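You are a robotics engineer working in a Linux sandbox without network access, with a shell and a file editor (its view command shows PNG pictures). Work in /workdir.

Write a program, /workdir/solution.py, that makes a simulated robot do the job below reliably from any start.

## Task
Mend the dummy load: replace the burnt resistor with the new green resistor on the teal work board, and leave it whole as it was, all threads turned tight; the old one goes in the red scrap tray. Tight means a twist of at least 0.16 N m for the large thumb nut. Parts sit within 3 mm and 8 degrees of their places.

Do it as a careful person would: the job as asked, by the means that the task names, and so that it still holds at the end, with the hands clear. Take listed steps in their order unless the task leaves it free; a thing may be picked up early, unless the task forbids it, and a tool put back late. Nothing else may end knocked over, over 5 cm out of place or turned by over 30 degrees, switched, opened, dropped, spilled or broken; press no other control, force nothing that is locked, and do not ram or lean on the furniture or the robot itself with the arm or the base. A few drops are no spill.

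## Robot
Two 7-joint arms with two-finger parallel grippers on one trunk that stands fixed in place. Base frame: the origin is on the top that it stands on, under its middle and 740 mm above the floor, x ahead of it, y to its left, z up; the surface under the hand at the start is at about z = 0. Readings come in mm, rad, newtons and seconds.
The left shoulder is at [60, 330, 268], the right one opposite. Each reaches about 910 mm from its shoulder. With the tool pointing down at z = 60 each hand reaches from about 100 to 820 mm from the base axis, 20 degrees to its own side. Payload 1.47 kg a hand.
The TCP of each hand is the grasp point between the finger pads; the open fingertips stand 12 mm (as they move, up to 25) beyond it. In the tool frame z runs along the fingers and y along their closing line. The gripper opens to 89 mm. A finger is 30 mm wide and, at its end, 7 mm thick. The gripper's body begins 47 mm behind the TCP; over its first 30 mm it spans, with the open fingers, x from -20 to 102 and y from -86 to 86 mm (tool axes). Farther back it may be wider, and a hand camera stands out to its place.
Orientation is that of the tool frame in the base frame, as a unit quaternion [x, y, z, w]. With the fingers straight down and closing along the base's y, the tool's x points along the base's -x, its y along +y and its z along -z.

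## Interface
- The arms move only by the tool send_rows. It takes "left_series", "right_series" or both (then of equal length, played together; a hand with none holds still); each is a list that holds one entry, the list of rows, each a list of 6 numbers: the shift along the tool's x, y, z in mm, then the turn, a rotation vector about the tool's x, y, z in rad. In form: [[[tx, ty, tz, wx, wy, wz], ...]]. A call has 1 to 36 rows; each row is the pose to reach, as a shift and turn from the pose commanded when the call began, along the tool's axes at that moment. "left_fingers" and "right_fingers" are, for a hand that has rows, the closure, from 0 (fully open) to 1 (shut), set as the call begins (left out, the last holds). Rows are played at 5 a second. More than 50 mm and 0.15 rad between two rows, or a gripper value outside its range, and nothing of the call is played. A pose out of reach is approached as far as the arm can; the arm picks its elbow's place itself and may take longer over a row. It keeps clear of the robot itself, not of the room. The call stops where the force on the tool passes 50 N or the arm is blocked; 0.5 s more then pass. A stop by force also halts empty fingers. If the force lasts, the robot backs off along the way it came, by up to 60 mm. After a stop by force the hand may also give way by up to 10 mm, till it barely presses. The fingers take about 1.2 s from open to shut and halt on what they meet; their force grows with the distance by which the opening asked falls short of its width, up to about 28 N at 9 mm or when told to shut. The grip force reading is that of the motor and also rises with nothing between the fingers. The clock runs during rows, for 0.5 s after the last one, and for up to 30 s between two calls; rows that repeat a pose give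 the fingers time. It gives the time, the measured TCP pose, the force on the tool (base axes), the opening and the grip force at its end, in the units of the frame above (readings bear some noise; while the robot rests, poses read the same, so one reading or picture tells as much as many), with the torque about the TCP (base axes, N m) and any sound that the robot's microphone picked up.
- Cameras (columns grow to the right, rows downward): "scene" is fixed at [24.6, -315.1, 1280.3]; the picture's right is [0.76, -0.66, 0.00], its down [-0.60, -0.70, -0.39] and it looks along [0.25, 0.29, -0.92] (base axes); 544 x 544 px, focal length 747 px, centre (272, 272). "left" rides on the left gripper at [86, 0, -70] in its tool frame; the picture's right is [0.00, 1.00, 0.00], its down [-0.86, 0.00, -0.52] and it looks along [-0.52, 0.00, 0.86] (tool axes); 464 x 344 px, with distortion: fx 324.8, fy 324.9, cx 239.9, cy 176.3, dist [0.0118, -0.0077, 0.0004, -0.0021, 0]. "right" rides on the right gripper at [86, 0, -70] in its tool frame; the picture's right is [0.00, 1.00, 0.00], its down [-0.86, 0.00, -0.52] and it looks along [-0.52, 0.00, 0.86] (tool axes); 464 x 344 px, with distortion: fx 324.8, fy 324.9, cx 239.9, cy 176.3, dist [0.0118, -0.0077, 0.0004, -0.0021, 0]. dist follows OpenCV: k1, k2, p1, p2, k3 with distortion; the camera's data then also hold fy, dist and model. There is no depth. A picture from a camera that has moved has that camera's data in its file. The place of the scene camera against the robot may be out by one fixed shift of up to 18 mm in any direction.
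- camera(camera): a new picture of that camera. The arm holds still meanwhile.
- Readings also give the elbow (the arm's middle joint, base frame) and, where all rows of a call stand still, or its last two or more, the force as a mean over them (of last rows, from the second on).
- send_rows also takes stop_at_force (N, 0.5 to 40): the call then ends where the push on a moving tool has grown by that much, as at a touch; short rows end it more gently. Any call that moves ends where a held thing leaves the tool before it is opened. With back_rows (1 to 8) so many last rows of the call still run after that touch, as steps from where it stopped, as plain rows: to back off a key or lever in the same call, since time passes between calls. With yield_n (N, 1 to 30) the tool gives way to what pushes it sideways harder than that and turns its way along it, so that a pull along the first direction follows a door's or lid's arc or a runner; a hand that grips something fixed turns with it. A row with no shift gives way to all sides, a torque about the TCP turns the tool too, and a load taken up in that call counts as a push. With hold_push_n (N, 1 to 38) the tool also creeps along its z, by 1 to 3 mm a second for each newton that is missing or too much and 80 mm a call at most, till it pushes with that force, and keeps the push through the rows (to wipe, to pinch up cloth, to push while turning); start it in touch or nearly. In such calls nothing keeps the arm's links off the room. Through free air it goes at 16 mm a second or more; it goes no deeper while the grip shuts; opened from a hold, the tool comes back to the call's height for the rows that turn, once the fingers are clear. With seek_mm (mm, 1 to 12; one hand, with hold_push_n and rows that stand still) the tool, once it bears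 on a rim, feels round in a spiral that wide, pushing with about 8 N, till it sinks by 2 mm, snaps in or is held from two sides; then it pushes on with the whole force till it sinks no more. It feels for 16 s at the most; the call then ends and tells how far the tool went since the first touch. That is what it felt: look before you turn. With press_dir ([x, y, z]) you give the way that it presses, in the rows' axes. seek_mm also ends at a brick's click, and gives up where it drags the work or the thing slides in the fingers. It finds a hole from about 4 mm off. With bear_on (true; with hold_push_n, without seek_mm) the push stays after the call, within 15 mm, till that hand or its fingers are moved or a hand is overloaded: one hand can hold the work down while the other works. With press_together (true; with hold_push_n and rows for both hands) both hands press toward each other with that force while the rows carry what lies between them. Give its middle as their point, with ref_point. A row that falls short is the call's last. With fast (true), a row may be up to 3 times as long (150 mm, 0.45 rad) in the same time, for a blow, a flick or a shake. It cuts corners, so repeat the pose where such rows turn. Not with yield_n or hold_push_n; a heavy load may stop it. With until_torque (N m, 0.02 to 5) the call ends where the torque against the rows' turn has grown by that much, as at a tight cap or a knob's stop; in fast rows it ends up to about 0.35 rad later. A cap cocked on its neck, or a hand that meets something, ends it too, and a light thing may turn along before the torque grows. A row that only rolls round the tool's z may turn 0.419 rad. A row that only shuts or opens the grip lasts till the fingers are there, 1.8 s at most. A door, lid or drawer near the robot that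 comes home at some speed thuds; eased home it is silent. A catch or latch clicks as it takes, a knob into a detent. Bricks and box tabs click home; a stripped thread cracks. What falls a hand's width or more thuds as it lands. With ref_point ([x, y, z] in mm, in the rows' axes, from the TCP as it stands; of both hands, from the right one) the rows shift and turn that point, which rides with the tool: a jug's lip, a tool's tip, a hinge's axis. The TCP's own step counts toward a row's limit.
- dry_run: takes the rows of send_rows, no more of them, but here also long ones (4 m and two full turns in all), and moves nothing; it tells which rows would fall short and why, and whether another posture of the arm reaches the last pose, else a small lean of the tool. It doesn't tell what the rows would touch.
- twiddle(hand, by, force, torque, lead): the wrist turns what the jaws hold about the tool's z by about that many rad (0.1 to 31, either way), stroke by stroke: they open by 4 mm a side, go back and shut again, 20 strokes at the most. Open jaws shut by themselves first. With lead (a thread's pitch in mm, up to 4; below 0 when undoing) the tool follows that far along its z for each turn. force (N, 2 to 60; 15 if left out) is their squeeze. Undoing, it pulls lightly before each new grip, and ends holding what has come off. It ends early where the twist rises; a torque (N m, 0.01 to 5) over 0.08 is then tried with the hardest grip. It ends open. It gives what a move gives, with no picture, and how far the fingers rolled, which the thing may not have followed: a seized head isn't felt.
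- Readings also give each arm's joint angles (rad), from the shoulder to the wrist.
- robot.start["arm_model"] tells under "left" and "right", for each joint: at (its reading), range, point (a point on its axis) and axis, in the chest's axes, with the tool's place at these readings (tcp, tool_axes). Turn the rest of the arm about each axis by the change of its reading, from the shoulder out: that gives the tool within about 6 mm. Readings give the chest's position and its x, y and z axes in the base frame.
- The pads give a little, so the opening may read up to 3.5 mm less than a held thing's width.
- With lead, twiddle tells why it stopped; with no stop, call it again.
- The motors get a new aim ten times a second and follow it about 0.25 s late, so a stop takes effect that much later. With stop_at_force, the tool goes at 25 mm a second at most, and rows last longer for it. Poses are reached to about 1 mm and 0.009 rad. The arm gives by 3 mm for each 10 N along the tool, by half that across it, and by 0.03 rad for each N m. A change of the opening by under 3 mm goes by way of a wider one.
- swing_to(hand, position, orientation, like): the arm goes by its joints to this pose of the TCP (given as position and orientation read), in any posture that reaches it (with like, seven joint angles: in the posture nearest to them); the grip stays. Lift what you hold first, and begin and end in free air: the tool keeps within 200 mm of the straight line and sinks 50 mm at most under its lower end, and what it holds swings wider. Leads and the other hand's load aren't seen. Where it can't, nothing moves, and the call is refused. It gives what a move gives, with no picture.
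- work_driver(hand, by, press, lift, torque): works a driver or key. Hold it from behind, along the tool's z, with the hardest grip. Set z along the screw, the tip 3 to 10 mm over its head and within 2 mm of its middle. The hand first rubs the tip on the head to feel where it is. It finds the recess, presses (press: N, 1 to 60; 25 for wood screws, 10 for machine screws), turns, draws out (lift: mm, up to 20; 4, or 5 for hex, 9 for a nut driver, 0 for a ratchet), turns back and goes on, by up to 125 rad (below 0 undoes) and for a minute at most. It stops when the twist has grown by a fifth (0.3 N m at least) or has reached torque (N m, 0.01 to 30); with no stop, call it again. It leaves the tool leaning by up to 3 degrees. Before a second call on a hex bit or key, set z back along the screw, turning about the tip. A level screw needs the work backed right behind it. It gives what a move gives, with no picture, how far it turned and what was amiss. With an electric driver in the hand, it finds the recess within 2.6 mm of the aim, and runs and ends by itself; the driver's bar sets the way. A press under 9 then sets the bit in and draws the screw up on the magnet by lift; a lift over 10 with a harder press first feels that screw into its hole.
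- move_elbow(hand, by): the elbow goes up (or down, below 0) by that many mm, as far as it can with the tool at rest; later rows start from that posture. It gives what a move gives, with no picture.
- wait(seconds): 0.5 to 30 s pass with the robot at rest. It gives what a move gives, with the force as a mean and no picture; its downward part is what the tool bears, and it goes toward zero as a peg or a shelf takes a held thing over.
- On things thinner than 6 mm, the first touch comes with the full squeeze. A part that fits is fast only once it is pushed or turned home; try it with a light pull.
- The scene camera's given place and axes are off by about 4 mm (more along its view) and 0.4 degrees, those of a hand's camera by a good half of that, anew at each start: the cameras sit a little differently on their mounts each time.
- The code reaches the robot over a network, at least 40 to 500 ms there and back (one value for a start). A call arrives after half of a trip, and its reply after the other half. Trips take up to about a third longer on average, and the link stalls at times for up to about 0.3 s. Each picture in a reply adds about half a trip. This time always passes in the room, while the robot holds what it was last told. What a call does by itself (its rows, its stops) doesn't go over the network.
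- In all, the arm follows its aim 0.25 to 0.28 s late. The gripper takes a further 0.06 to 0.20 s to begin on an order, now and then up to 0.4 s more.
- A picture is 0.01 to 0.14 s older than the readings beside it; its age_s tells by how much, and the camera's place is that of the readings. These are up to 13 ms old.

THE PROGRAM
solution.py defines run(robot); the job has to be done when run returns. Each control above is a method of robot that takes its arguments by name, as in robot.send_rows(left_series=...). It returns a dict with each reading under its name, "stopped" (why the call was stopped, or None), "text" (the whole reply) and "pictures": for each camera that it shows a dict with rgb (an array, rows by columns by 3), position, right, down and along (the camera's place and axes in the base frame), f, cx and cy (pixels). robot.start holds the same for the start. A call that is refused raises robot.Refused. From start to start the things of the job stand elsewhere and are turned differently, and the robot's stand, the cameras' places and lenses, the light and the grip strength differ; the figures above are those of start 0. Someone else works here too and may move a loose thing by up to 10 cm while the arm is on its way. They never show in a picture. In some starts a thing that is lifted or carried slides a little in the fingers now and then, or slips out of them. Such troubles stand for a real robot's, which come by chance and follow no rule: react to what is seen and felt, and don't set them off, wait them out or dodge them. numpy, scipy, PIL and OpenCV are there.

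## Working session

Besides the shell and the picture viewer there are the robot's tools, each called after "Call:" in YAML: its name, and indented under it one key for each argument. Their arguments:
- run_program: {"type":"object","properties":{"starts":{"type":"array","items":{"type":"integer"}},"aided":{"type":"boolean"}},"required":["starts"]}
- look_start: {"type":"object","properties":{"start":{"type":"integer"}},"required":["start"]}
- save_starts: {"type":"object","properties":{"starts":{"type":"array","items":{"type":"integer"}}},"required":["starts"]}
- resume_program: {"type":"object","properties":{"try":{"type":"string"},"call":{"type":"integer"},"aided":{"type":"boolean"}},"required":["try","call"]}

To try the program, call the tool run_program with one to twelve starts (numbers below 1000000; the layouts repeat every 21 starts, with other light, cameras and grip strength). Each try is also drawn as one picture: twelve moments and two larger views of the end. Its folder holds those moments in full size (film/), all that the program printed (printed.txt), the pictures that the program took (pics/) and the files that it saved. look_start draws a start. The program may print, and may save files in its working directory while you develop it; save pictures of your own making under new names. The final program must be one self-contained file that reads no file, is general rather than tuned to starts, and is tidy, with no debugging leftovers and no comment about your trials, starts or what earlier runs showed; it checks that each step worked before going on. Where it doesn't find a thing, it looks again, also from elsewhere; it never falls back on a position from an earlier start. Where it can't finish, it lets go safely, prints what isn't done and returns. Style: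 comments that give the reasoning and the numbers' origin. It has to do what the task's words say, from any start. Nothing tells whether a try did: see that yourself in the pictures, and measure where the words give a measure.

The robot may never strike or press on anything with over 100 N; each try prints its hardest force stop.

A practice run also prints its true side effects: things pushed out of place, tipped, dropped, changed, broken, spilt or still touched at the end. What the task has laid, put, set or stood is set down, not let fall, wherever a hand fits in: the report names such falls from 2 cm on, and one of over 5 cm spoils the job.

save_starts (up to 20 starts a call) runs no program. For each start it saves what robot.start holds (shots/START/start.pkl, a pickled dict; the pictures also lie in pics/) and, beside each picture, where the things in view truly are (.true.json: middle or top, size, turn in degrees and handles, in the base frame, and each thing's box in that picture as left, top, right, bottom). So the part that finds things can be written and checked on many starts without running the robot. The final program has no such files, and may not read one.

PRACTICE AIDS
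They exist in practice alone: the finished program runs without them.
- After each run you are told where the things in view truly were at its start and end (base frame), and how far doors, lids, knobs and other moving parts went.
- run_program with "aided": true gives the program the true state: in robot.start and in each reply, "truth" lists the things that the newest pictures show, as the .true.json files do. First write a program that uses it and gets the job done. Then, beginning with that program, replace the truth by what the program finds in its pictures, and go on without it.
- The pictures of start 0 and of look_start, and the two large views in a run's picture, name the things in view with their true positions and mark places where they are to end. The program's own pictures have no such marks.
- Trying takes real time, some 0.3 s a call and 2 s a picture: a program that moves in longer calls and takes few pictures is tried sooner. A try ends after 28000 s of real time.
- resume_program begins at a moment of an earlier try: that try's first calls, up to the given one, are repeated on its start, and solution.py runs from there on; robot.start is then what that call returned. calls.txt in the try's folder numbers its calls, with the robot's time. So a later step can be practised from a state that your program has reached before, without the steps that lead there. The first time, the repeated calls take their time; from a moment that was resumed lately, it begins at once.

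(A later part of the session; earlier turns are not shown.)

View /workdir/tmp/sc0.png

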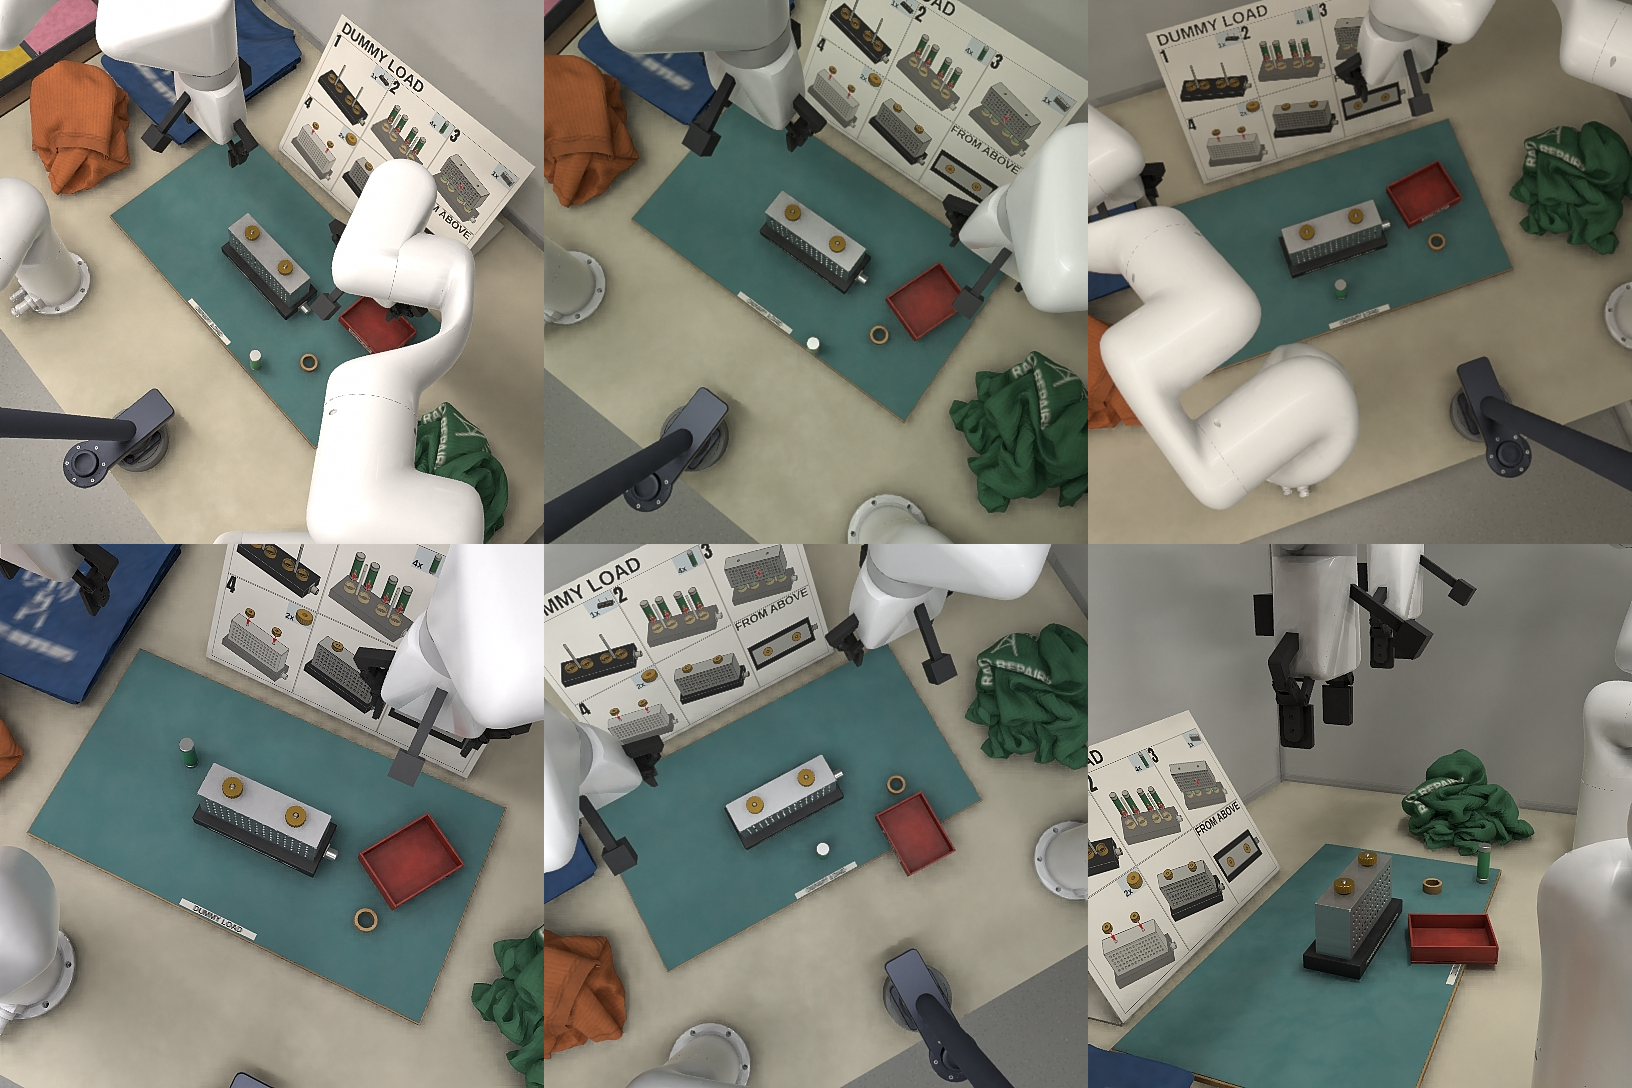

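View /workdir/tmp/sc6.png

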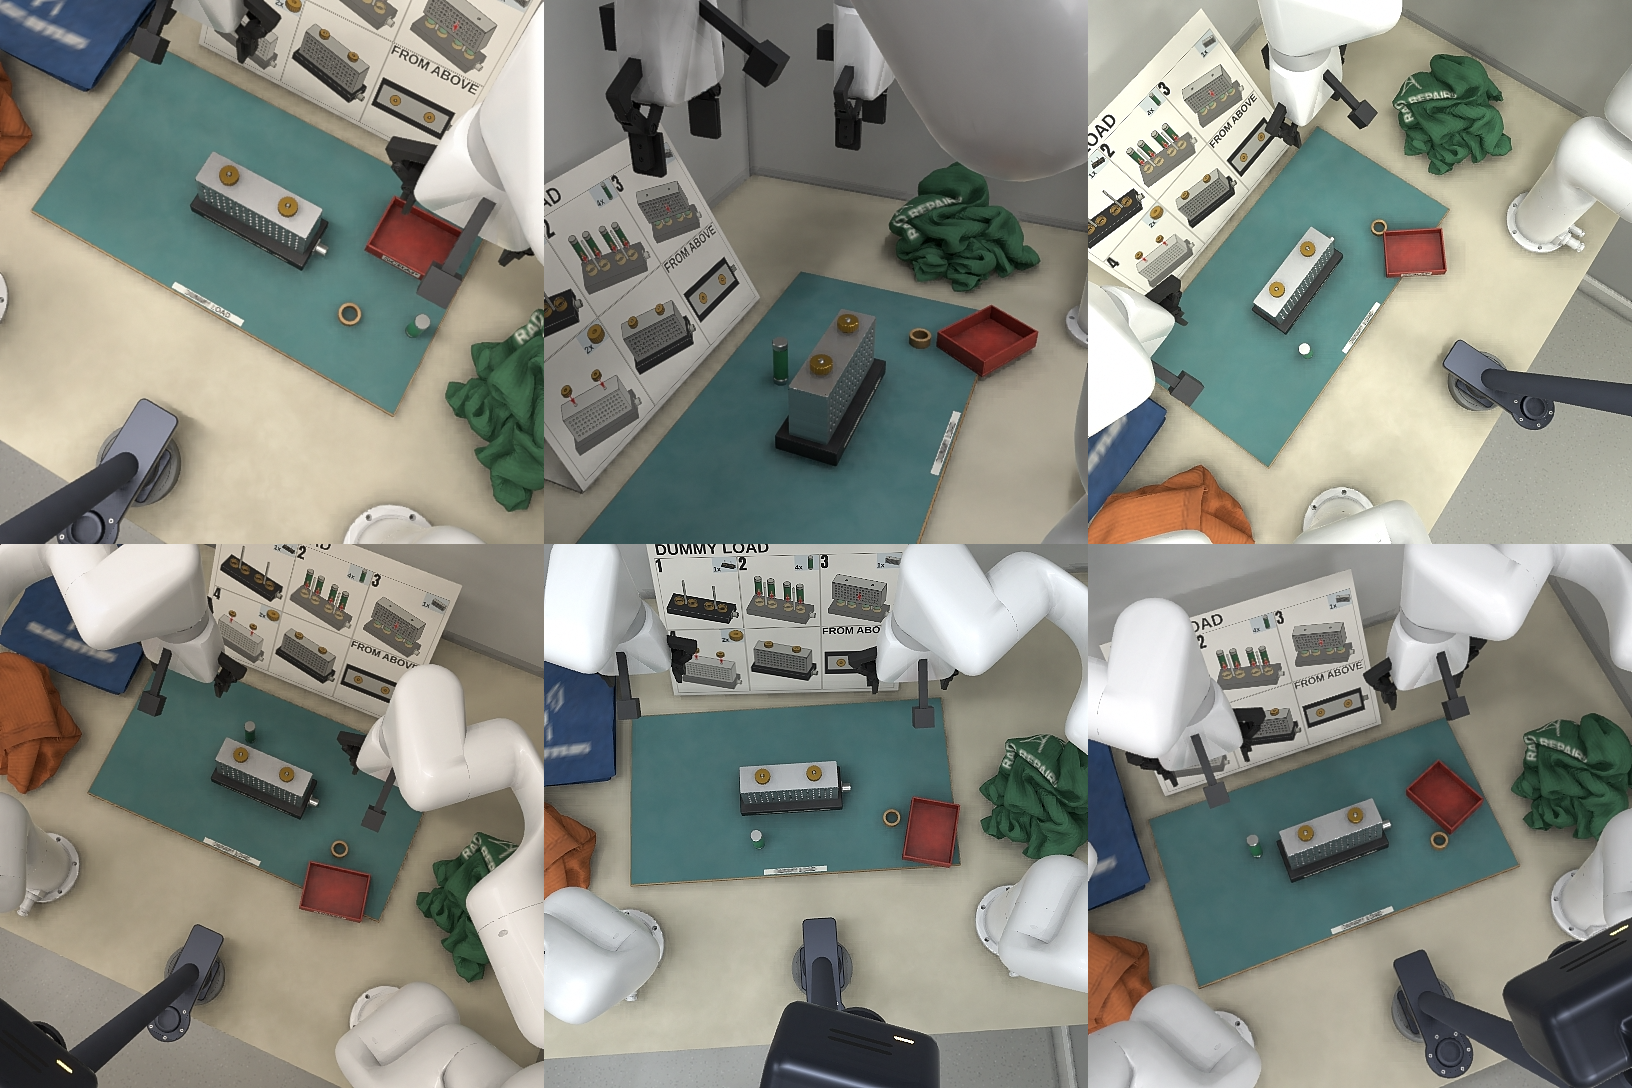

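View /workdir/tmp/sc12.png

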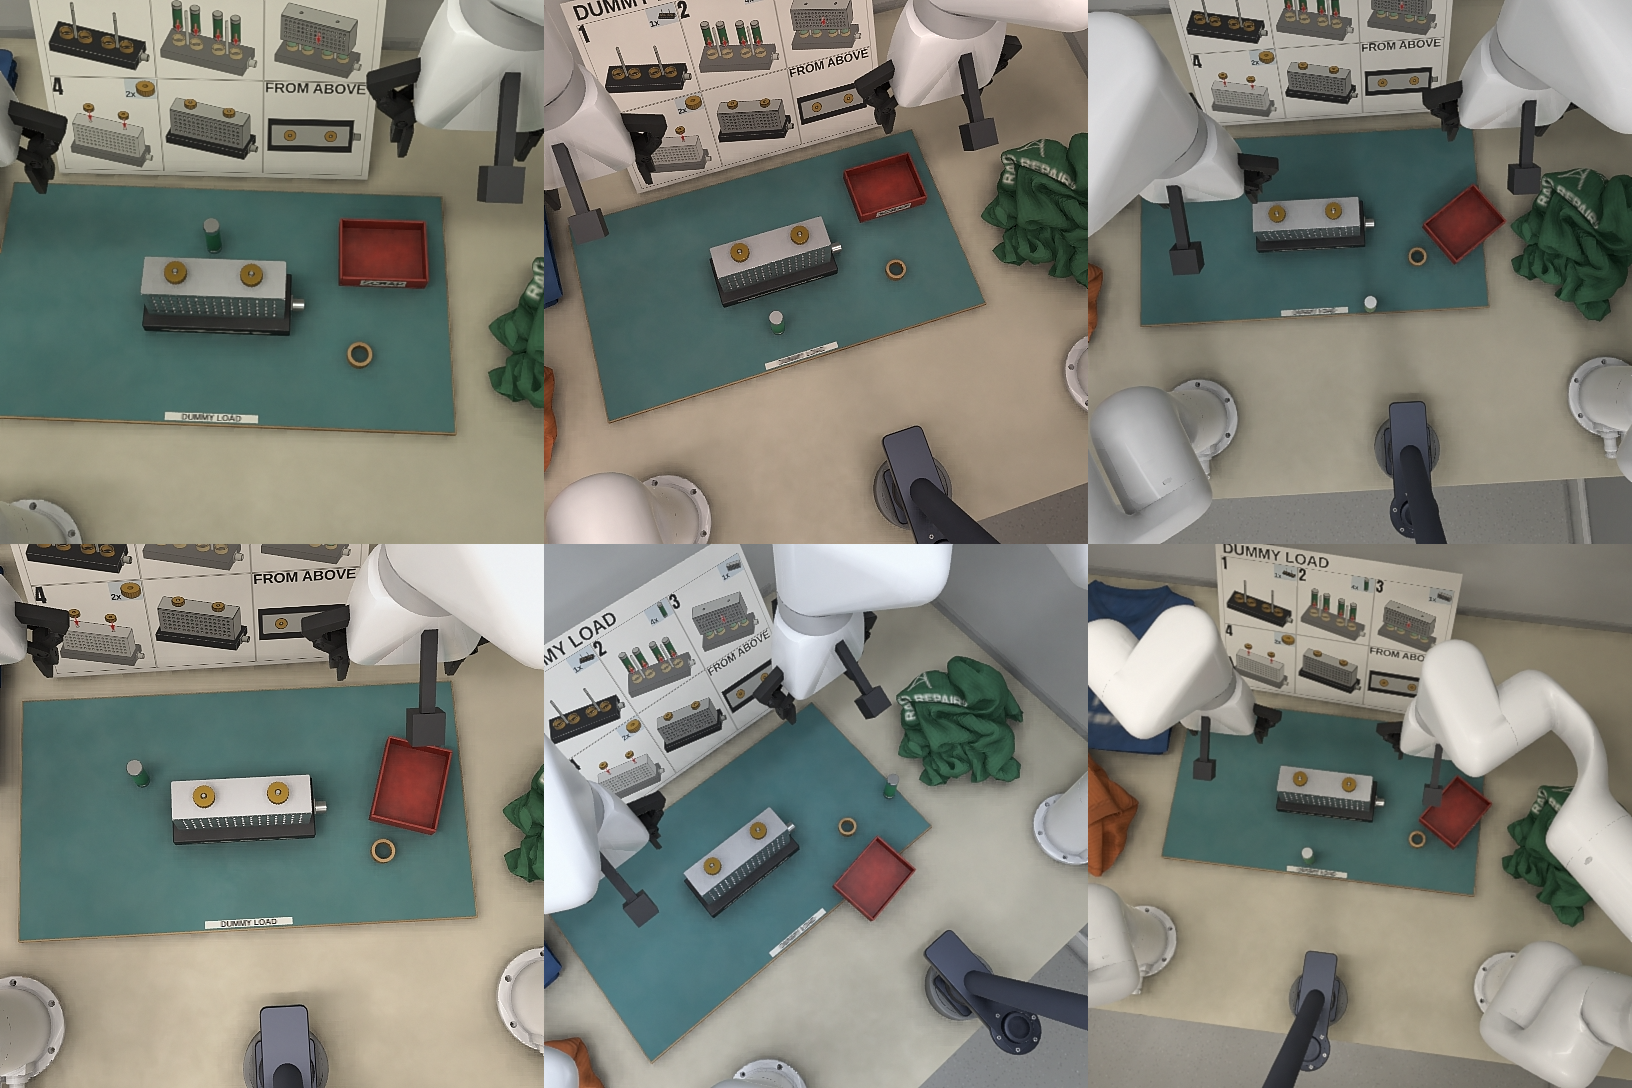

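```bash
cd /workdir; cat > tmp/lib0.py <<'E'
import numpy as np, cv2, pickle, time
from scipy.spatial.transform import Rotation as Rot
DOWN=np.diag([-1.,1,-1])
def Rz(a): return Rot.from_rotvec([0,0,a]).as_matrix()
def Ry(a): return Rot.from_rotvec([0,a,0]).as_matrix()
def Rx(a): return Rot.from_rotvec([a,0,0]).as_matrix()
class Bot:
    def __init__(s,robot):
        s.r=robot; s.last=robot.start; s.n=0
    def pose(s,h):
        return np.array(s.last[h+'_position']),Rot.from_quat(s.last[h+'_orientation']).as_matrix()
    def do(s,name,show=True,**k):
        r=getattr(s.r,name)(**k)
        if 'left_position' in r or 'right_position' in r: s.last={**s.last,**r}
        if show:
            h=k.get('hand') or ('left' if 'left_series' in k else 'right')
            other='right' if h=='left' else 'left'
            txt=[l for l in r['text'].split('\n') if not l.startswith(other+'_') and not l.startswith('chest') and 'elbow' not in l]
            print('>>',name,{a:b for a,b in k.items() if 'series' not in a},list(r.get('pictures',{}).keys()),' | '.join(txt))
        return r
    def go(s,h,p,R=None,step=40,fing=None,hold=1,**k):
        p0,R0=s.pose(h)
        if R is None: R=R0
        d=R0.T@(np.array(p,float)-p0); w=Rot.from_matrix(R0.T@R).as_rotvec()
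        n=int(max(1,np.ceil(np.linalg.norm(d)/step),np.ceil(np.linalg.norm(w)/0.13)))
        rows=[list(map(float,np.r_[d,w]*(i+1)/n)) for i in range(n)]
        rows+= [rows[-1]]*hold
        k[h+'_series']=[rows]
        if fing is not None: k[h+'_fingers']=fing
        return s.do('send_rows',**k)
    def grip(s,h,f,n=1):
        return s.do('send_rows',**{h+'_series':[[[0]*6]*n],h+'_fingers':f})
    def pic(s,c):
        r=s.r.camera(camera=c); return r
def things(r,name): return [t for t in r['truth'] if t['name']==name and 'centre' in t]
E
cat tmp/lib0.py > solution.py; cat >> solution.py <<'E'
def run(robot):
    b=Bot(robot)
    print(robot.start.keys()); print(robot.start['truth'])
    print([m for m in dir(robot) if not m.startswith('_')])
    r=b.go('right',[300,-250,300],DOWN)
    print(r.keys()); print(r['text'])
    r=b.go('left',[364,86,200],DOWN)
    r=b.pic('left'); print(r.keys(), r['text']); print(r.get('truth'))
    b.go('left',[364,129,150],DOWN); b.pic('left')
    b.go('left',[364,86,300],Ry(-0.35)@DOWN)
    b.go('left',[500,86,280],Ry(-0.5)@DOWN); b.pic('left')
    b.go('left',[520,180,260],Ry(-0.5)@DOWN); b.pic('left')
    b.go('left',[520,-20,260],Ry(-0.5)@DOWN); b.pic('left')
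    b.go('left',[400,86,300],Ry(0.54)@DOWN); b.pic('left')
    b.go('left',[340,86,400],Ry(0.54)@DOWN); b.pic('left')
    b.pic('scene')
E
```

```text
(no output)
```

Call:
run_program:
  starts: [0]
  aided: true

```text
start 0: the program ran to its end; ended at 16 s after 17 calls; force stops 0; side effects: none; picture: runs/002_start0/film.png
truly, at the start (base frame, mm): green resistor middle [233.0, -31.0, 41.0], turned -142.0 degrees; vented cover middle [364.0, 86.0, 68.0], turned -90.0 degrees; large thumb nut middle [364.0, 129.0, 110.0], turned -90.0 degrees; large thumb nut middle [364.0, 43.0, 110.0], turned -90.0 degrees; red scrap tray top [439.0, -119.0, 13.0], turned 90.0 degrees; red scrap tray middle [439.0, -119.0, 22.0], turned -90.0 degrees; dummy load base middle [364.0, 78.0, 64.0], turned -90.0 degrees; teal work board middle [374.0, 86.0, 12.0], turned -90.0 degrees; green t-shirt middle [328.0, -368.0, 42.0], its own corners (two of the hem, then the upper outer ends) [[292.0, -247.0, 2.0], [195.0, -401.0, 11.0], [265.0, -426.0, 11.0], [342.0, -315.0, 1.0]], the middle of its top edge [277.0, -473.0, 8.0], 12% lying open; dummy load leaflet middle [661.0, 74.0, 133.0], turned -87.0 degrees
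truly, at the end (base frame, mm): green resistor middle [233.0, -31.0, 41.0], turned -142.0 degrees; vented cover middle [364.0, 86.0, 68.0], turned -90.0 degrees; large thumb nut middle [364.0, 129.0, 110.0], turned -90.0 degrees; large thumb nut middle [364.0, 43.0, 110.0], turned -90.0 degrees; red scrap tray top [439.0, -119.0, 13.0], turned 90.0 degrees; red scrap tray middle [439.0, -119.0, 22.0], turned -90.0 degrees; green t-shirt middle [328.0, -368.0, 42.0], its own corners (two of the hem, then the upper outer ends) [[292.0, -247.0, 2.0], [195.0, -401.0, 11.0], [265.0, -426.0, 11.0], [342.0, -315.0, 1.0]], the middle of its top edge [277.0, -473.0, 8.0], 12% lying open; dummy load base middle [364.0, 78.0, 64.0], turned -90.0 degrees; teal work board middle [374.0, 86.0, 12.0], turned -90.0 degrees; dummy load leaflet middle [661.0, 74.0, 133.0], turned -87.0 degrees
 left_width: 88.9 | left_gripper_force: 0.1 | left_joint angles: [1.051, -0.522, -0.206, 2.384, -0.417, 1.066, -2.115] | left joints allow a turn about the tool's z of: [1.396, -6.109] | hardest press of base, trunk or arm so far: 57 N | stops so far: 1
>> send_rows {} [] time_s: 8.3 | left_position: [500.1, 83.2, 279.9] | left_orientation: [0.001, 0.969, 0.001, 0.246] | left_wrist_force: [-0.8, 0.5, 0.2] | left_wrist_torque: [-0.01, -0.01, 0.01] | left_width: 88.9 | left_gripper_force: 0.0 | left_joint angles: [0.96, -0.192, -0.344, 2.232, -0.522, 0.738, -2.206] | left joints allow a turn about the tool's z of: [0.873, -5.411] | hardest press of base, trunk or arm so far: 57 N | stops so far: 1
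>> send_rows {} [] time_s: 9.7 | left_position: [519.3, 181.2, 258.1] | left_orientation: [0.0, 0.969, -0.001, 0.249] | left_wrist_force: [0.1, -0.6, 0.0] | left_wrist_torque: [-0.02, -0.02, 0.0] | left_width: 88.9 | left_gripper_force: 0.0 | left_joint angles: [0.855, -0.293, -0.476, 2.389, -0.555, 0.602, -2.381] | left joints allow a turn about the tool's z of: [1.047, -6.283] | hardest press of base, trunk or arm so far: 57 N | stops so far: 1
>> send_rows {} [] time_s: 11.9 | left_position: [518.7, -17.9, 261.2] | left_orientation: [0.0, 0.969, 0.0, 0.247] | left_wrist_force: [-1.0, 0.2, 0.3] | left_wrist_torque: [-0.02, -0.04, 0.0] | left_width: 88.9 | left_gripper_force: 0.1 | left_joint angles: [0.986, 0.093, -0.251, 1.979, -0.461, 0.744, -2.112] | left joints allow a turn about the tool's z of: [0.873, -5.236] | hardest press of base, trunk or arm so far: 57 N | stops so far: 1
>> send_rows {} [] time_s: 14.3 | left_position: [402.5, 83.6, 299.2] | left_orientation: [0.0, 0.964, 0.0, -0.265] | left_wrist_force: [-0.5, 0.6, 0.1] | left_wrist_torque: [0.03, -0.03, -0.02] | left_width: 88.9 | left_gripper_force: 0.1 | left_joint angles: [0.822, 0.218, -0.398, 1.583, 0.302, 1.848, -2.717] | left joints allow a turn about the tool's z of: [0.349, -6.283] | hardest press of base, trunk or arm so far: 57 N | stops so far: 1
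>> send_rows {} [] time_s: 15.8 | left_position: [339.2, 85.8, 401.5] | left_orientation: [-0.001, 0.963, 0.0, -0.269] | left_wrist_force: [-0.4, 0.0, 0.4] | left_wrist_torque: [0.02, 0.03, 0.01] | left_width: 88.9 | left_gripper_force: 0.0 | left_joint angles: [0.85, 0.051, -0.346, 1.494, 0.307, 2.068, -2.557] | left joints allow a turn about the tool's z of: [0.349, -5.585] | hardest press of base, trunk or arm so far: 57 N | stops so far: 1
```

```bash
cd /workdir; ls runs/002_start0 runs/002_start0/*/; cat runs/002_start0/calls.txt; cut -c1-900 runs/002_start0/printed.txt | head -70
```

```text
runs/002_start0:
calls.txt
film
film.png
pics
printed.txt
solution.py

runs/002_start0/film/:
00_0s.png
01_0s.png
02_5s.png
03_5s.png
04_5s.png
05_12s.png
06_12s.png
07_16s.png
08_16s.png
09_16s.png
10_16s.png
11_16s.png

runs/002_start0/pics/:
000_left.json
000_left.png
000_right.json
000_right.png
000_scene.json
000_scene.png
003_left.json
003_left.png
006_left.json
006_left.png
009_left.json
009_left.png
011_left.json
011_left.png
014_left.json
014_left.png
016_left.json
016_left.png
018_left.json
018_left.png
019_scene.json
019_scene.png
1 2.1 s send_rows
2 3.9 s send_rows
3 3.9 s camera
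4 5.1 s send_rows
5 5.1 s camera
6 6.7 s send_rows
7 8.3 s send_rows
8 8.3 s camera
9 9.7 s send_rows
10 9.8 s camera
11 11.9 s send_rows
12 11.9 s camera
13 14.3 s send_rows
14 14.4 s camera
15 15.8 s send_rows
16 15.8 s camera
17 15.9 s camera
dict_keys(['stopped', 'text', 'time_s', 'left_position', 'left_orientation', 'left_wrist_force', 'left_wrist_torque', 'left_width', 'left_gripper_force', 'left_joint angles', 'left_elbow', 'right_position', 'right_orientation', 'right_wrist_force', 'right_wrist_torque', 'right_width', 'right_gripper_force', 'right_joint angles', 'right_elbow', 'chest position', 'chest axes', 'truth', 'pictures', 'arm_model'])
[{'name': 'green resistor', 'centre': [233.0, -31.0, 41.0], 'size': [19.0, 19.0, 64.0], 'yaw': -142.0, 'tilt': 0, 'foot_top_z': [9.0, 73.0]}, {'name': 'vented cover', 'centre': [364.0, 86.0, 68.0], 'size': [164.0, 46.0, 70.0], 'yaw': -90.0, 'tilt': 0, 'foot_top_z': [33.0, 103.0]}, {'name': 'large thumb nut', 'centre': [364.0, 129.0, 110.0], 'size': [26.0, 26.0, 14.0], 'yaw': -90.0, 'tilt': 0, 'foot_top_z': [103.0, 117.0]}, {'name': 'large thumb nut', 'centre': [364.0, 43.0, 110.0], 'size': [26.0, 26.0, 14.0], 'yaw': -90.0, 'tilt': 0, 'foot_top_z': [103.0, 117.0]}, {'name': 'red scrap tray', 'top': [439.0, -119.0, 13.0], 'size': [102.0, 76.0], 'yaw': 90.0}, {'name': 'red scrap tray', 'centre': [439.0, -119.0, 22.0], 'size': [110.0, 84.0, 26.0], 'yaw': -90.0, 'tilt': 0, 'foot_top_z': [9.0, 35.0]}, {'name': 'dummy load base', 'centre': [364.0, 78.0, 64.0], 'size': [196.0, 76.0, 110.0], 'yaw
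['Refused', 'start']
>> send_rows {} [] time_s: 2.1 | right_position: [332.8, -191.1, 305.6] | right_orientation: [-0.002, 1.0, -0.002, 0.0] | right_wrist_force: [0.3, -0.3, -0.3] | right_wrist_torque: [0.02, 0.03, 0.01] | right_width: 88.8 | right_gripper_force: 0.0 | right_joint angles: [0.709, -0.606, -0.178, 2.351, -0.105, 1.393, -2.564] | right joints allow a turn about the tool's z of: [6.283, -1.92] | the right forearm leant on something, up to 58 N | hardest press of base, trunk or arm so far: 57 N | stops so far: 1 | stopped in row 4 (right hand): the arm was blocked (forearm on something outside); the commanded pose is now the measured one
dict_keys(['stopped', 'text', 'time_s', 'left_position', 'left_orientation', 'left_wrist_force', 'left_wrist_torque', 'left_width', 'left_gripper_force', 'left_joint angles', 'left_elbow', 'right_position', 'right_orientation', 'right_wrist_force', 'right_wrist_torque', 'right_width', 'right_gripper_force', 'right_joint angles', 'right_elbow', "right joints allow a turn about the tool's z of", 'the right forearm leant on something, up to 58 N', 'chest position', 'chest axes', 'hardest press of base, trunk or arm so far', 'stops so far', 'stopped in row 4 (right hand)', 'truth', 'pictures'])
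time_s: 2.1
left_position: [348.4, 178.8, 373.8]
left_orientation: [0.0, 1.0, 0.0, 0.0]
left_wrist_force: [0.1, 0.7, -0.1]
left_wrist_torque: [0.02, 0.0, 0.04]
left_width: 88.9
left_gripper_force: 0.1
left_joint angles: [1.063, -0.56, -0.403, 2.086, -0.209, 1.58, -2.428]
left_elbow: [22.2, 440.3, 543.0]
right_position: [332.8, -191.1, 305.6]
right_orientation: [-0.002, 1.0, -0.002, 0.0]
right_wrist_force: [0.3, -0.3, -0.3]
right_wrist_torque: [0.02, 0.03, 0.01]
right_width: 88.8
right_gripper_force: 0.0
right_joint angles: [0.709, -0.606, -0.178, 2.351, -0.105, 1.393, -2.564]
right_elbow: [-28.2, -416.6, 537.6]
right joints allow a turn about the tool's z of: [6.283, -1.92]
the right forearm leant on something, up to 58 N
chest position: [-0.0, -0.1, 267.8]
chest axes: [[1.0, 0.0, 0.0], [0.0, 1.0, 0.0], [0.0, 0.0, 1.0]]
hardest press of base, trunk or arm so far: 57 N
stops so far: 1
stopped in row 4 (right hand): the arm was blocked (forearm on something outside); the commanded pose is now the measured one
>> send_rows {} [] time_s: 3.9 | left_position: [363.9, 85.2, 198.9] | left_orientation: [0.0, 1.0, 0.001, 0.0] | left_wrist_force: [-0.9, -0.1, -0.2] | left_wrist_torque: [-0.01, 0.01, -0.01] | left_width: 88.9 | left_gripper_force: 0.1 | left_joint angles: [1.122, -0.251, -0.422, 2.368, -0.122, 1.009, -2.363] | left joints allow a turn about the tool's z of: [0.698, -5.585] | hardest press of base, trunk or arm so far: 57 N | stops so far: 1
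dict_keys(['stopped', 'text', 'taken', 'truth', 'pictures']) taken
[{'name': 'green resistor', 'centre': [233.0, -31.0, 41.0], 'size': [19.0, 19.0, 64.0], 'yaw': -142.0, 'tilt': 0, 'foot_top_z': [9.0, 73.0]}, {'name': 'vented cover', 'centre': [364.0, 86.0, 68.0], 'size': [164.0, 46.0, 70.0], 'yaw': -90.0, 'tilt': 0, 'foot_top_z': [33.0, 103.0]}, {'name': 'large thumb nut', 'centre': [364.0, 129.0, 110.0], 'size': [26.0, 26.0, 14.0], 'yaw': -90.0, 'tilt': 0, 'foot_top_z': [103.0, 117.0]}, {'name': 'large thumb nut', 'centre': [364.0, 43.0, 110.0], 'size': [26.0, 26.0, 14.0], 'yaw': -90.0, 'tilt': 0, 'foot_top_z': [103.0, 117.0]}, {'name': 'red scrap tray', 'top': [439.0, -119.0, 13.0], 'size': [102.0, 76.0], 'yaw': 90.0}, {'name': 'dummy load base', 'centre': [364.0, 78.0, 64.0], 'size': [196.0, 76.0, 110.0], 'yaw': -90.0, 'tilt': 0, 'foot_top_z': [9.0, 119.0]}, {'name': 'teal work board', 'centre': [374.0, 86.0, 12.0], 'size': [580.0, 320.0, 23.0], 'ya
>> send_rows {} [] time_s: 5.1 | left_position: [364.3, 128.8, 149.3] | left_orientation: [0.0, 1.0, 0.0, 0.0] | left_wrist_force: [0.5, -0.1, 0.5] | left_wrist_torque: [0.03, 0.01, -0.01] | left_width: 88.9 | left_gripper_force: 0.0 | left_joint angles: [1.065, -0.271, -0.476, 2.534, -0.162, 0.857, -2.429] | left joints allow a turn about the tool's z of: [1.222, -5.76] | hardest press of base, trunk or arm so far: 57 N | stops so far: 1
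>> send_rows {} [] time_s: 6.7 | left_position: [363.7, 87.8, 302.2] | left_orientation: [0.0, 0.985, -0.002, 0.175] | left_wrist_force: [0.2, -0.4, 0.5] | left_wrist_torque: [0.04, -0.01, -0.01] | left_width: 88.9 | left_gripper_force: 0.1 | left_joint angles: [1.051, -0.522, -0.206, 2.384, -0.417, 1.066, -2.115] | left joints allow a turn about the tool's z of: [1.396, -6.109] | hardest press of base, trunk or arm so far: 57 N | stops so far: 1
>> send_rows {} [] time_s: 8.3 | left_position: [500.1, 83.2, 279.9] | left_orientation: [0.001, 0.969, 0.001, 0.246] | left_wrist_force: [-0.8, 0.5, 0.2] | left_wrist_torque: [-0.01, -0.01, 0.01] | left_width: 88.9 | left_gripper_force: 0.0 | left_joint angles: [0.96, -0.192, -0.344, 2.232, -0.522, 0.738, -2.206] | left joints allow a turn about the tool's z of: [0.873, -5.411] | hardest press of base, trunk or arm so far: 57 N | stops so far: 1
>> send_rows {} [] time_s: 9.7 | left_position: [519.3, 181.2, 258.1] | left_orientation: [0.0, 0.969, -0.001, 0.249] | left_wrist_force: [0.1, -0.6, 0.0] | left_wrist_torque: [-0.02, -0.02, 0.0] | left_width: 88.9 | left_gripper_force: 0.0 | left_joint angles: [0.855, -0.293, -0.476, 2.389, -0.555, 0.602, -2.381] | left joints allow a turn about the tool's z of: [1.047, -6.283] | hardest press of base, trunk or arm so far: 57 N | stops so far: 1
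>> send_rows {} [] time_s: 11.9 | left_position: [518.7, -17.9, 261.2] | left_orientation: [0.0, 0.969, 0.0, 0.247] | left_wrist_force: [-1.0, 0.2, 0.3] | left_wrist_torque: [-0.02, -0.04, 0.0] | left_width: 88.9 | left_gripper_force: 0.1 | left_joint angles: [0.986, 0.093, -0.251, 1.979, -0.461, 0.744, -2.112] | left joints allow a turn about the tool's z of: [0.873, -5.236] | hardest press of base, trunk or arm so far: 57 N | stops so far: 1
>> send_rows {} [] time_s: 14.3 | left_position: [402.5, 83.6, 299.2] | left_orientation: [0.0, 0.964, 0.0, -0.265] | left_wrist_force: [-0.5, 0.6, 0.1] | left_wrist_torque: [0.03, -0.03, -0.02] | left_width: 88.9 | left_gripper_force: 0.1 | left_joint angles: [0.822, 0.218, -0.398, 1.583, 0.302, 1.848, -2.717] | left joints allow a turn about the tool's z of: [0.349, -6.283] | hardest press of base, trunk or arm so far: 57 N | stops so far: 1
>> send_rows {} [] time_s: 15.8 | left_position: [339.2, 85.8, 401.5] | left_orientation: [-0.001, 0.963, 0.0, -0.269] | left_wrist_force: [-0.4, 0.0, 0.4] | left_wrist_torque: [0.02, 0.03, 0.01] | left_width: 88.9 | left_gripper_force: 0.0 | left_joint angles: [0.85, 0.051, -0.346, 1.494, 0.307, 2.068, -2.557] | left joints allow a turn about the tool's z of: [0.349, -5.585] | hardest press of base, trunk or arm so far: 57 N | stops so far: 1
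```

View /workdir/runs/002_start0/film.png

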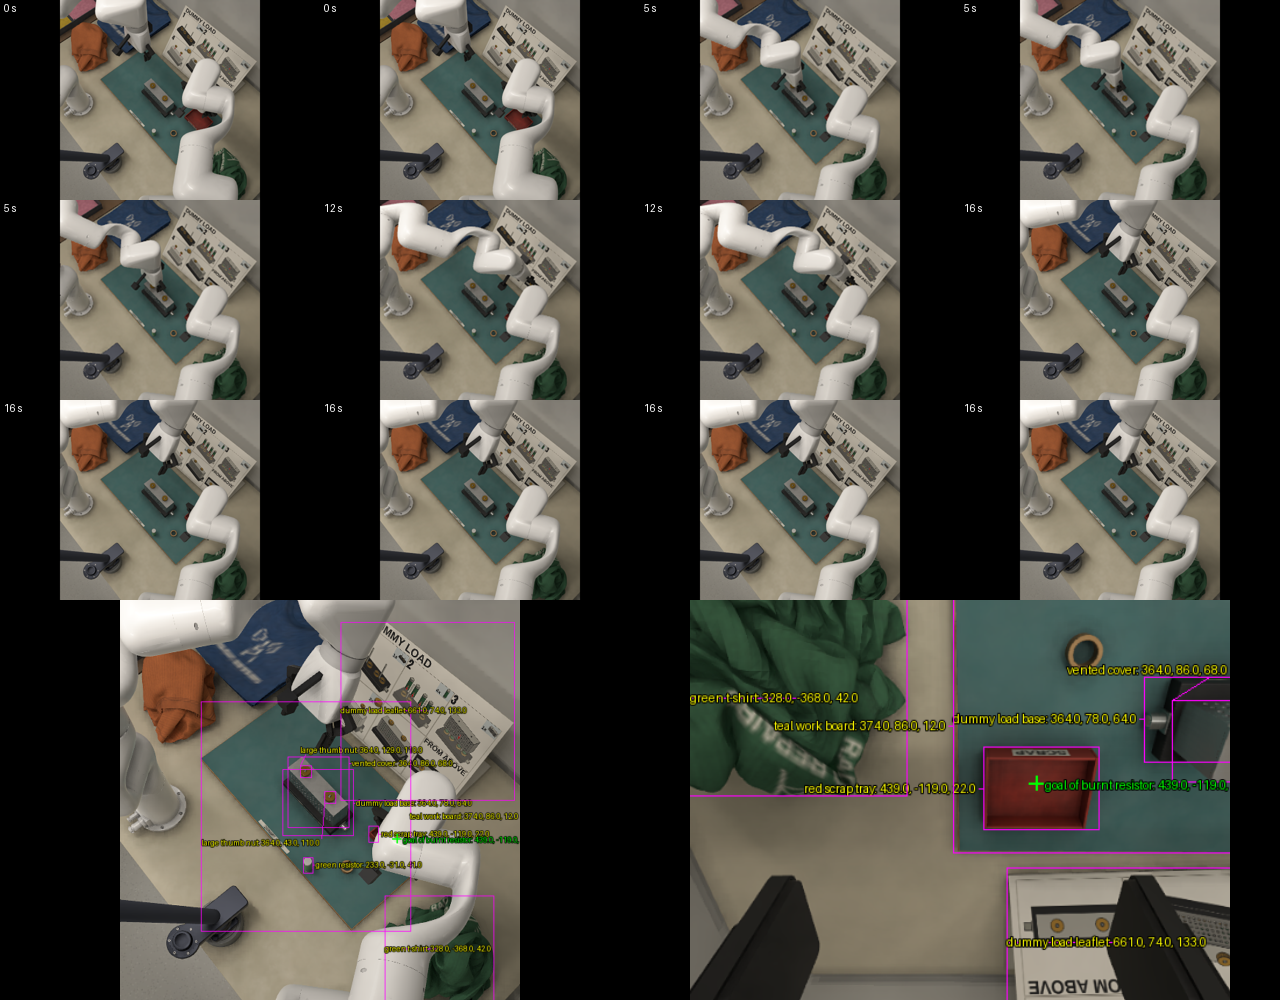

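```bash
cd /workdir; cat > tmp/mont.py <<'E'
import sys
from PIL import Image, ImageDraw
out=sys.argv[1]; cols=int(sys.argv[2]); sc=float(sys.argv[3]); fs=sys.argv[4:]
ims=[Image.open(f).convert('RGB') for f in fs]
ims=[i.resize((int(i.width*sc),int(i.height*sc)),Image.LANCZOS) for i in ims]
w=max(i.width for i in ims); h=max(i.height for i in ims)
W=Image.new('RGB',(w*cols,h*((len(ims)+cols-1)//cols)))
for j,(im,f) in enumerate(zip(ims,fs)):
    ImageDraw.Draw(im).text((3,3),'/'.join(f.split('/')[-3:]).replace('/pics','').replace('.png',''),fill=(255,255,0))
    W.paste(im,((j%cols)*w,(j//cols)*h))
W.save(out)
E
P=runs/002_start0/pics; python3 tmp/mont.py tmp/m.png 2 1.7 $P/003_left.png $P/006_left.png $P/009_left.png $P/011_left.png $P/014_left.png $P/016_left.png
```

```text
(no output)
```

View /workdir/tmp/m.png

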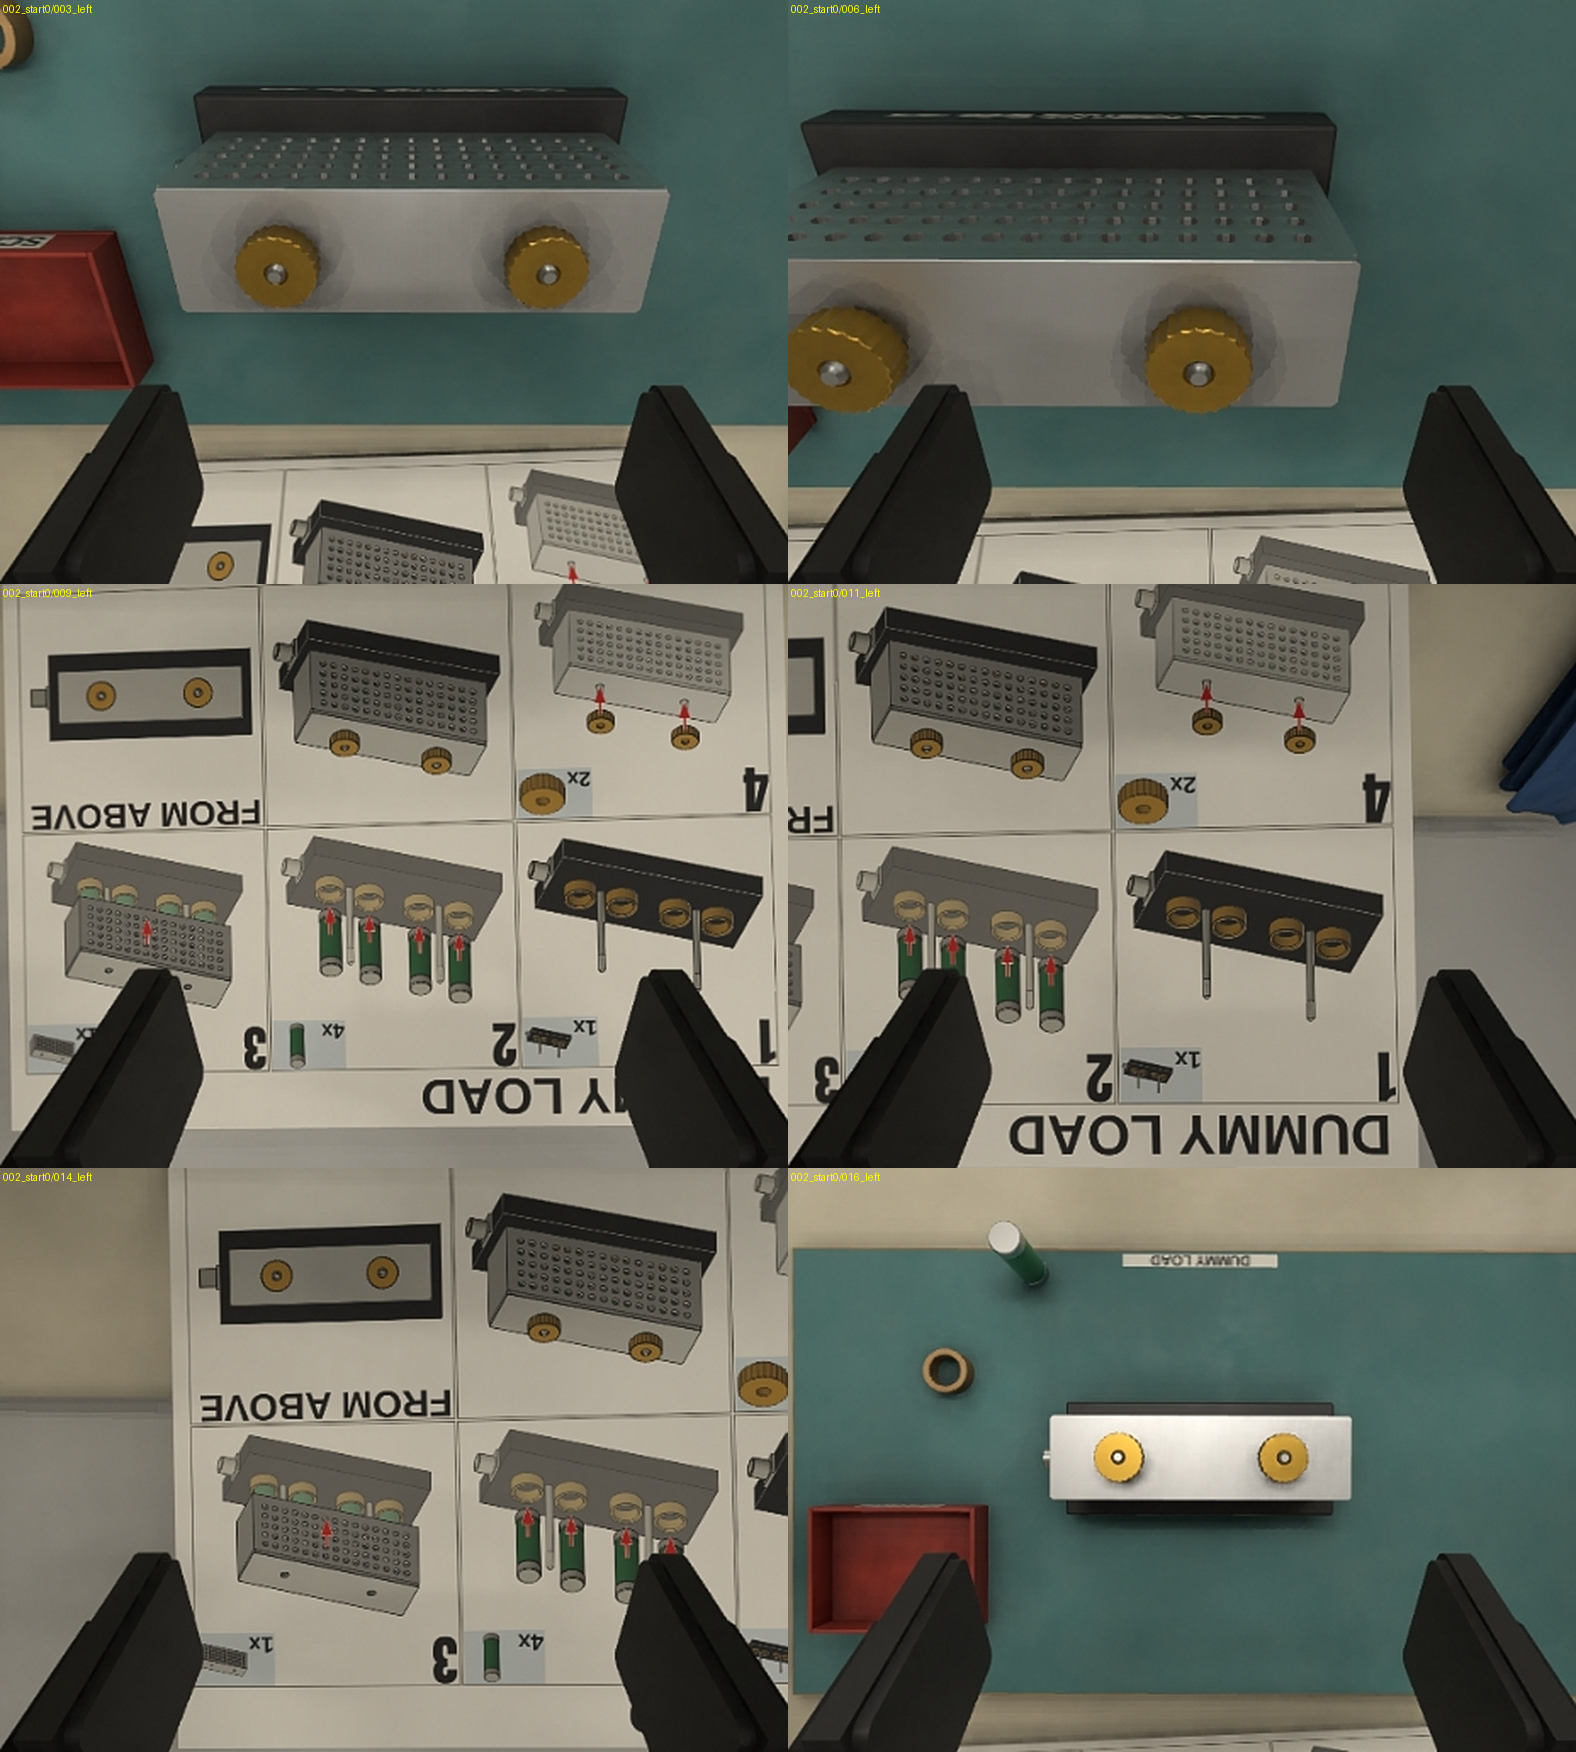

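```bash
cd /workdir; python3 tmp/mont.py tmp/m.png 2 1.5 shots/5/pics/000_scene.png shots/7/pics/000_scene.png shots/8/pics/000_scene.png shots/2/pics/000_scene.png
cat > tmp/bp.py <<'E'
import pickle, numpy as np
def bp(s,u,v,z=0):
    c=pickle.load(open(f'shots/{s}/start.pkl','rb'))['pictures']['scene']
    d=c['along']+c['right']*(u-c['cx'])/c['f']+c['down']*(v-c['cy'])/c['f']
    return (c['position']+d*(z-c['position'][2])/d[2]).round()
print(bp(5,193,236),bp(5,320,255),bp(5,500,272))
print(bp(7,207,175),bp(7,340,190))
print(bp(8,340,10),bp(8,530,140),bp(8,460,260),bp(8,544,330))
print(bp(0,520,200),bp(0,544,230))
E
python3 tmp/bp.py
```

```text
[ 792. -596.    0.] [ 467. -571.    0.] [  88. -598.    0.]
[ 789. -631.    0.] [ 514. -667.    0.]
[ 506. -628.    0.] [  15. -579.    0.] [   7. -273.    0.] [-186. -243.    0.]
[ 838. -110.    0.] [ 824. -184.    0.]
```

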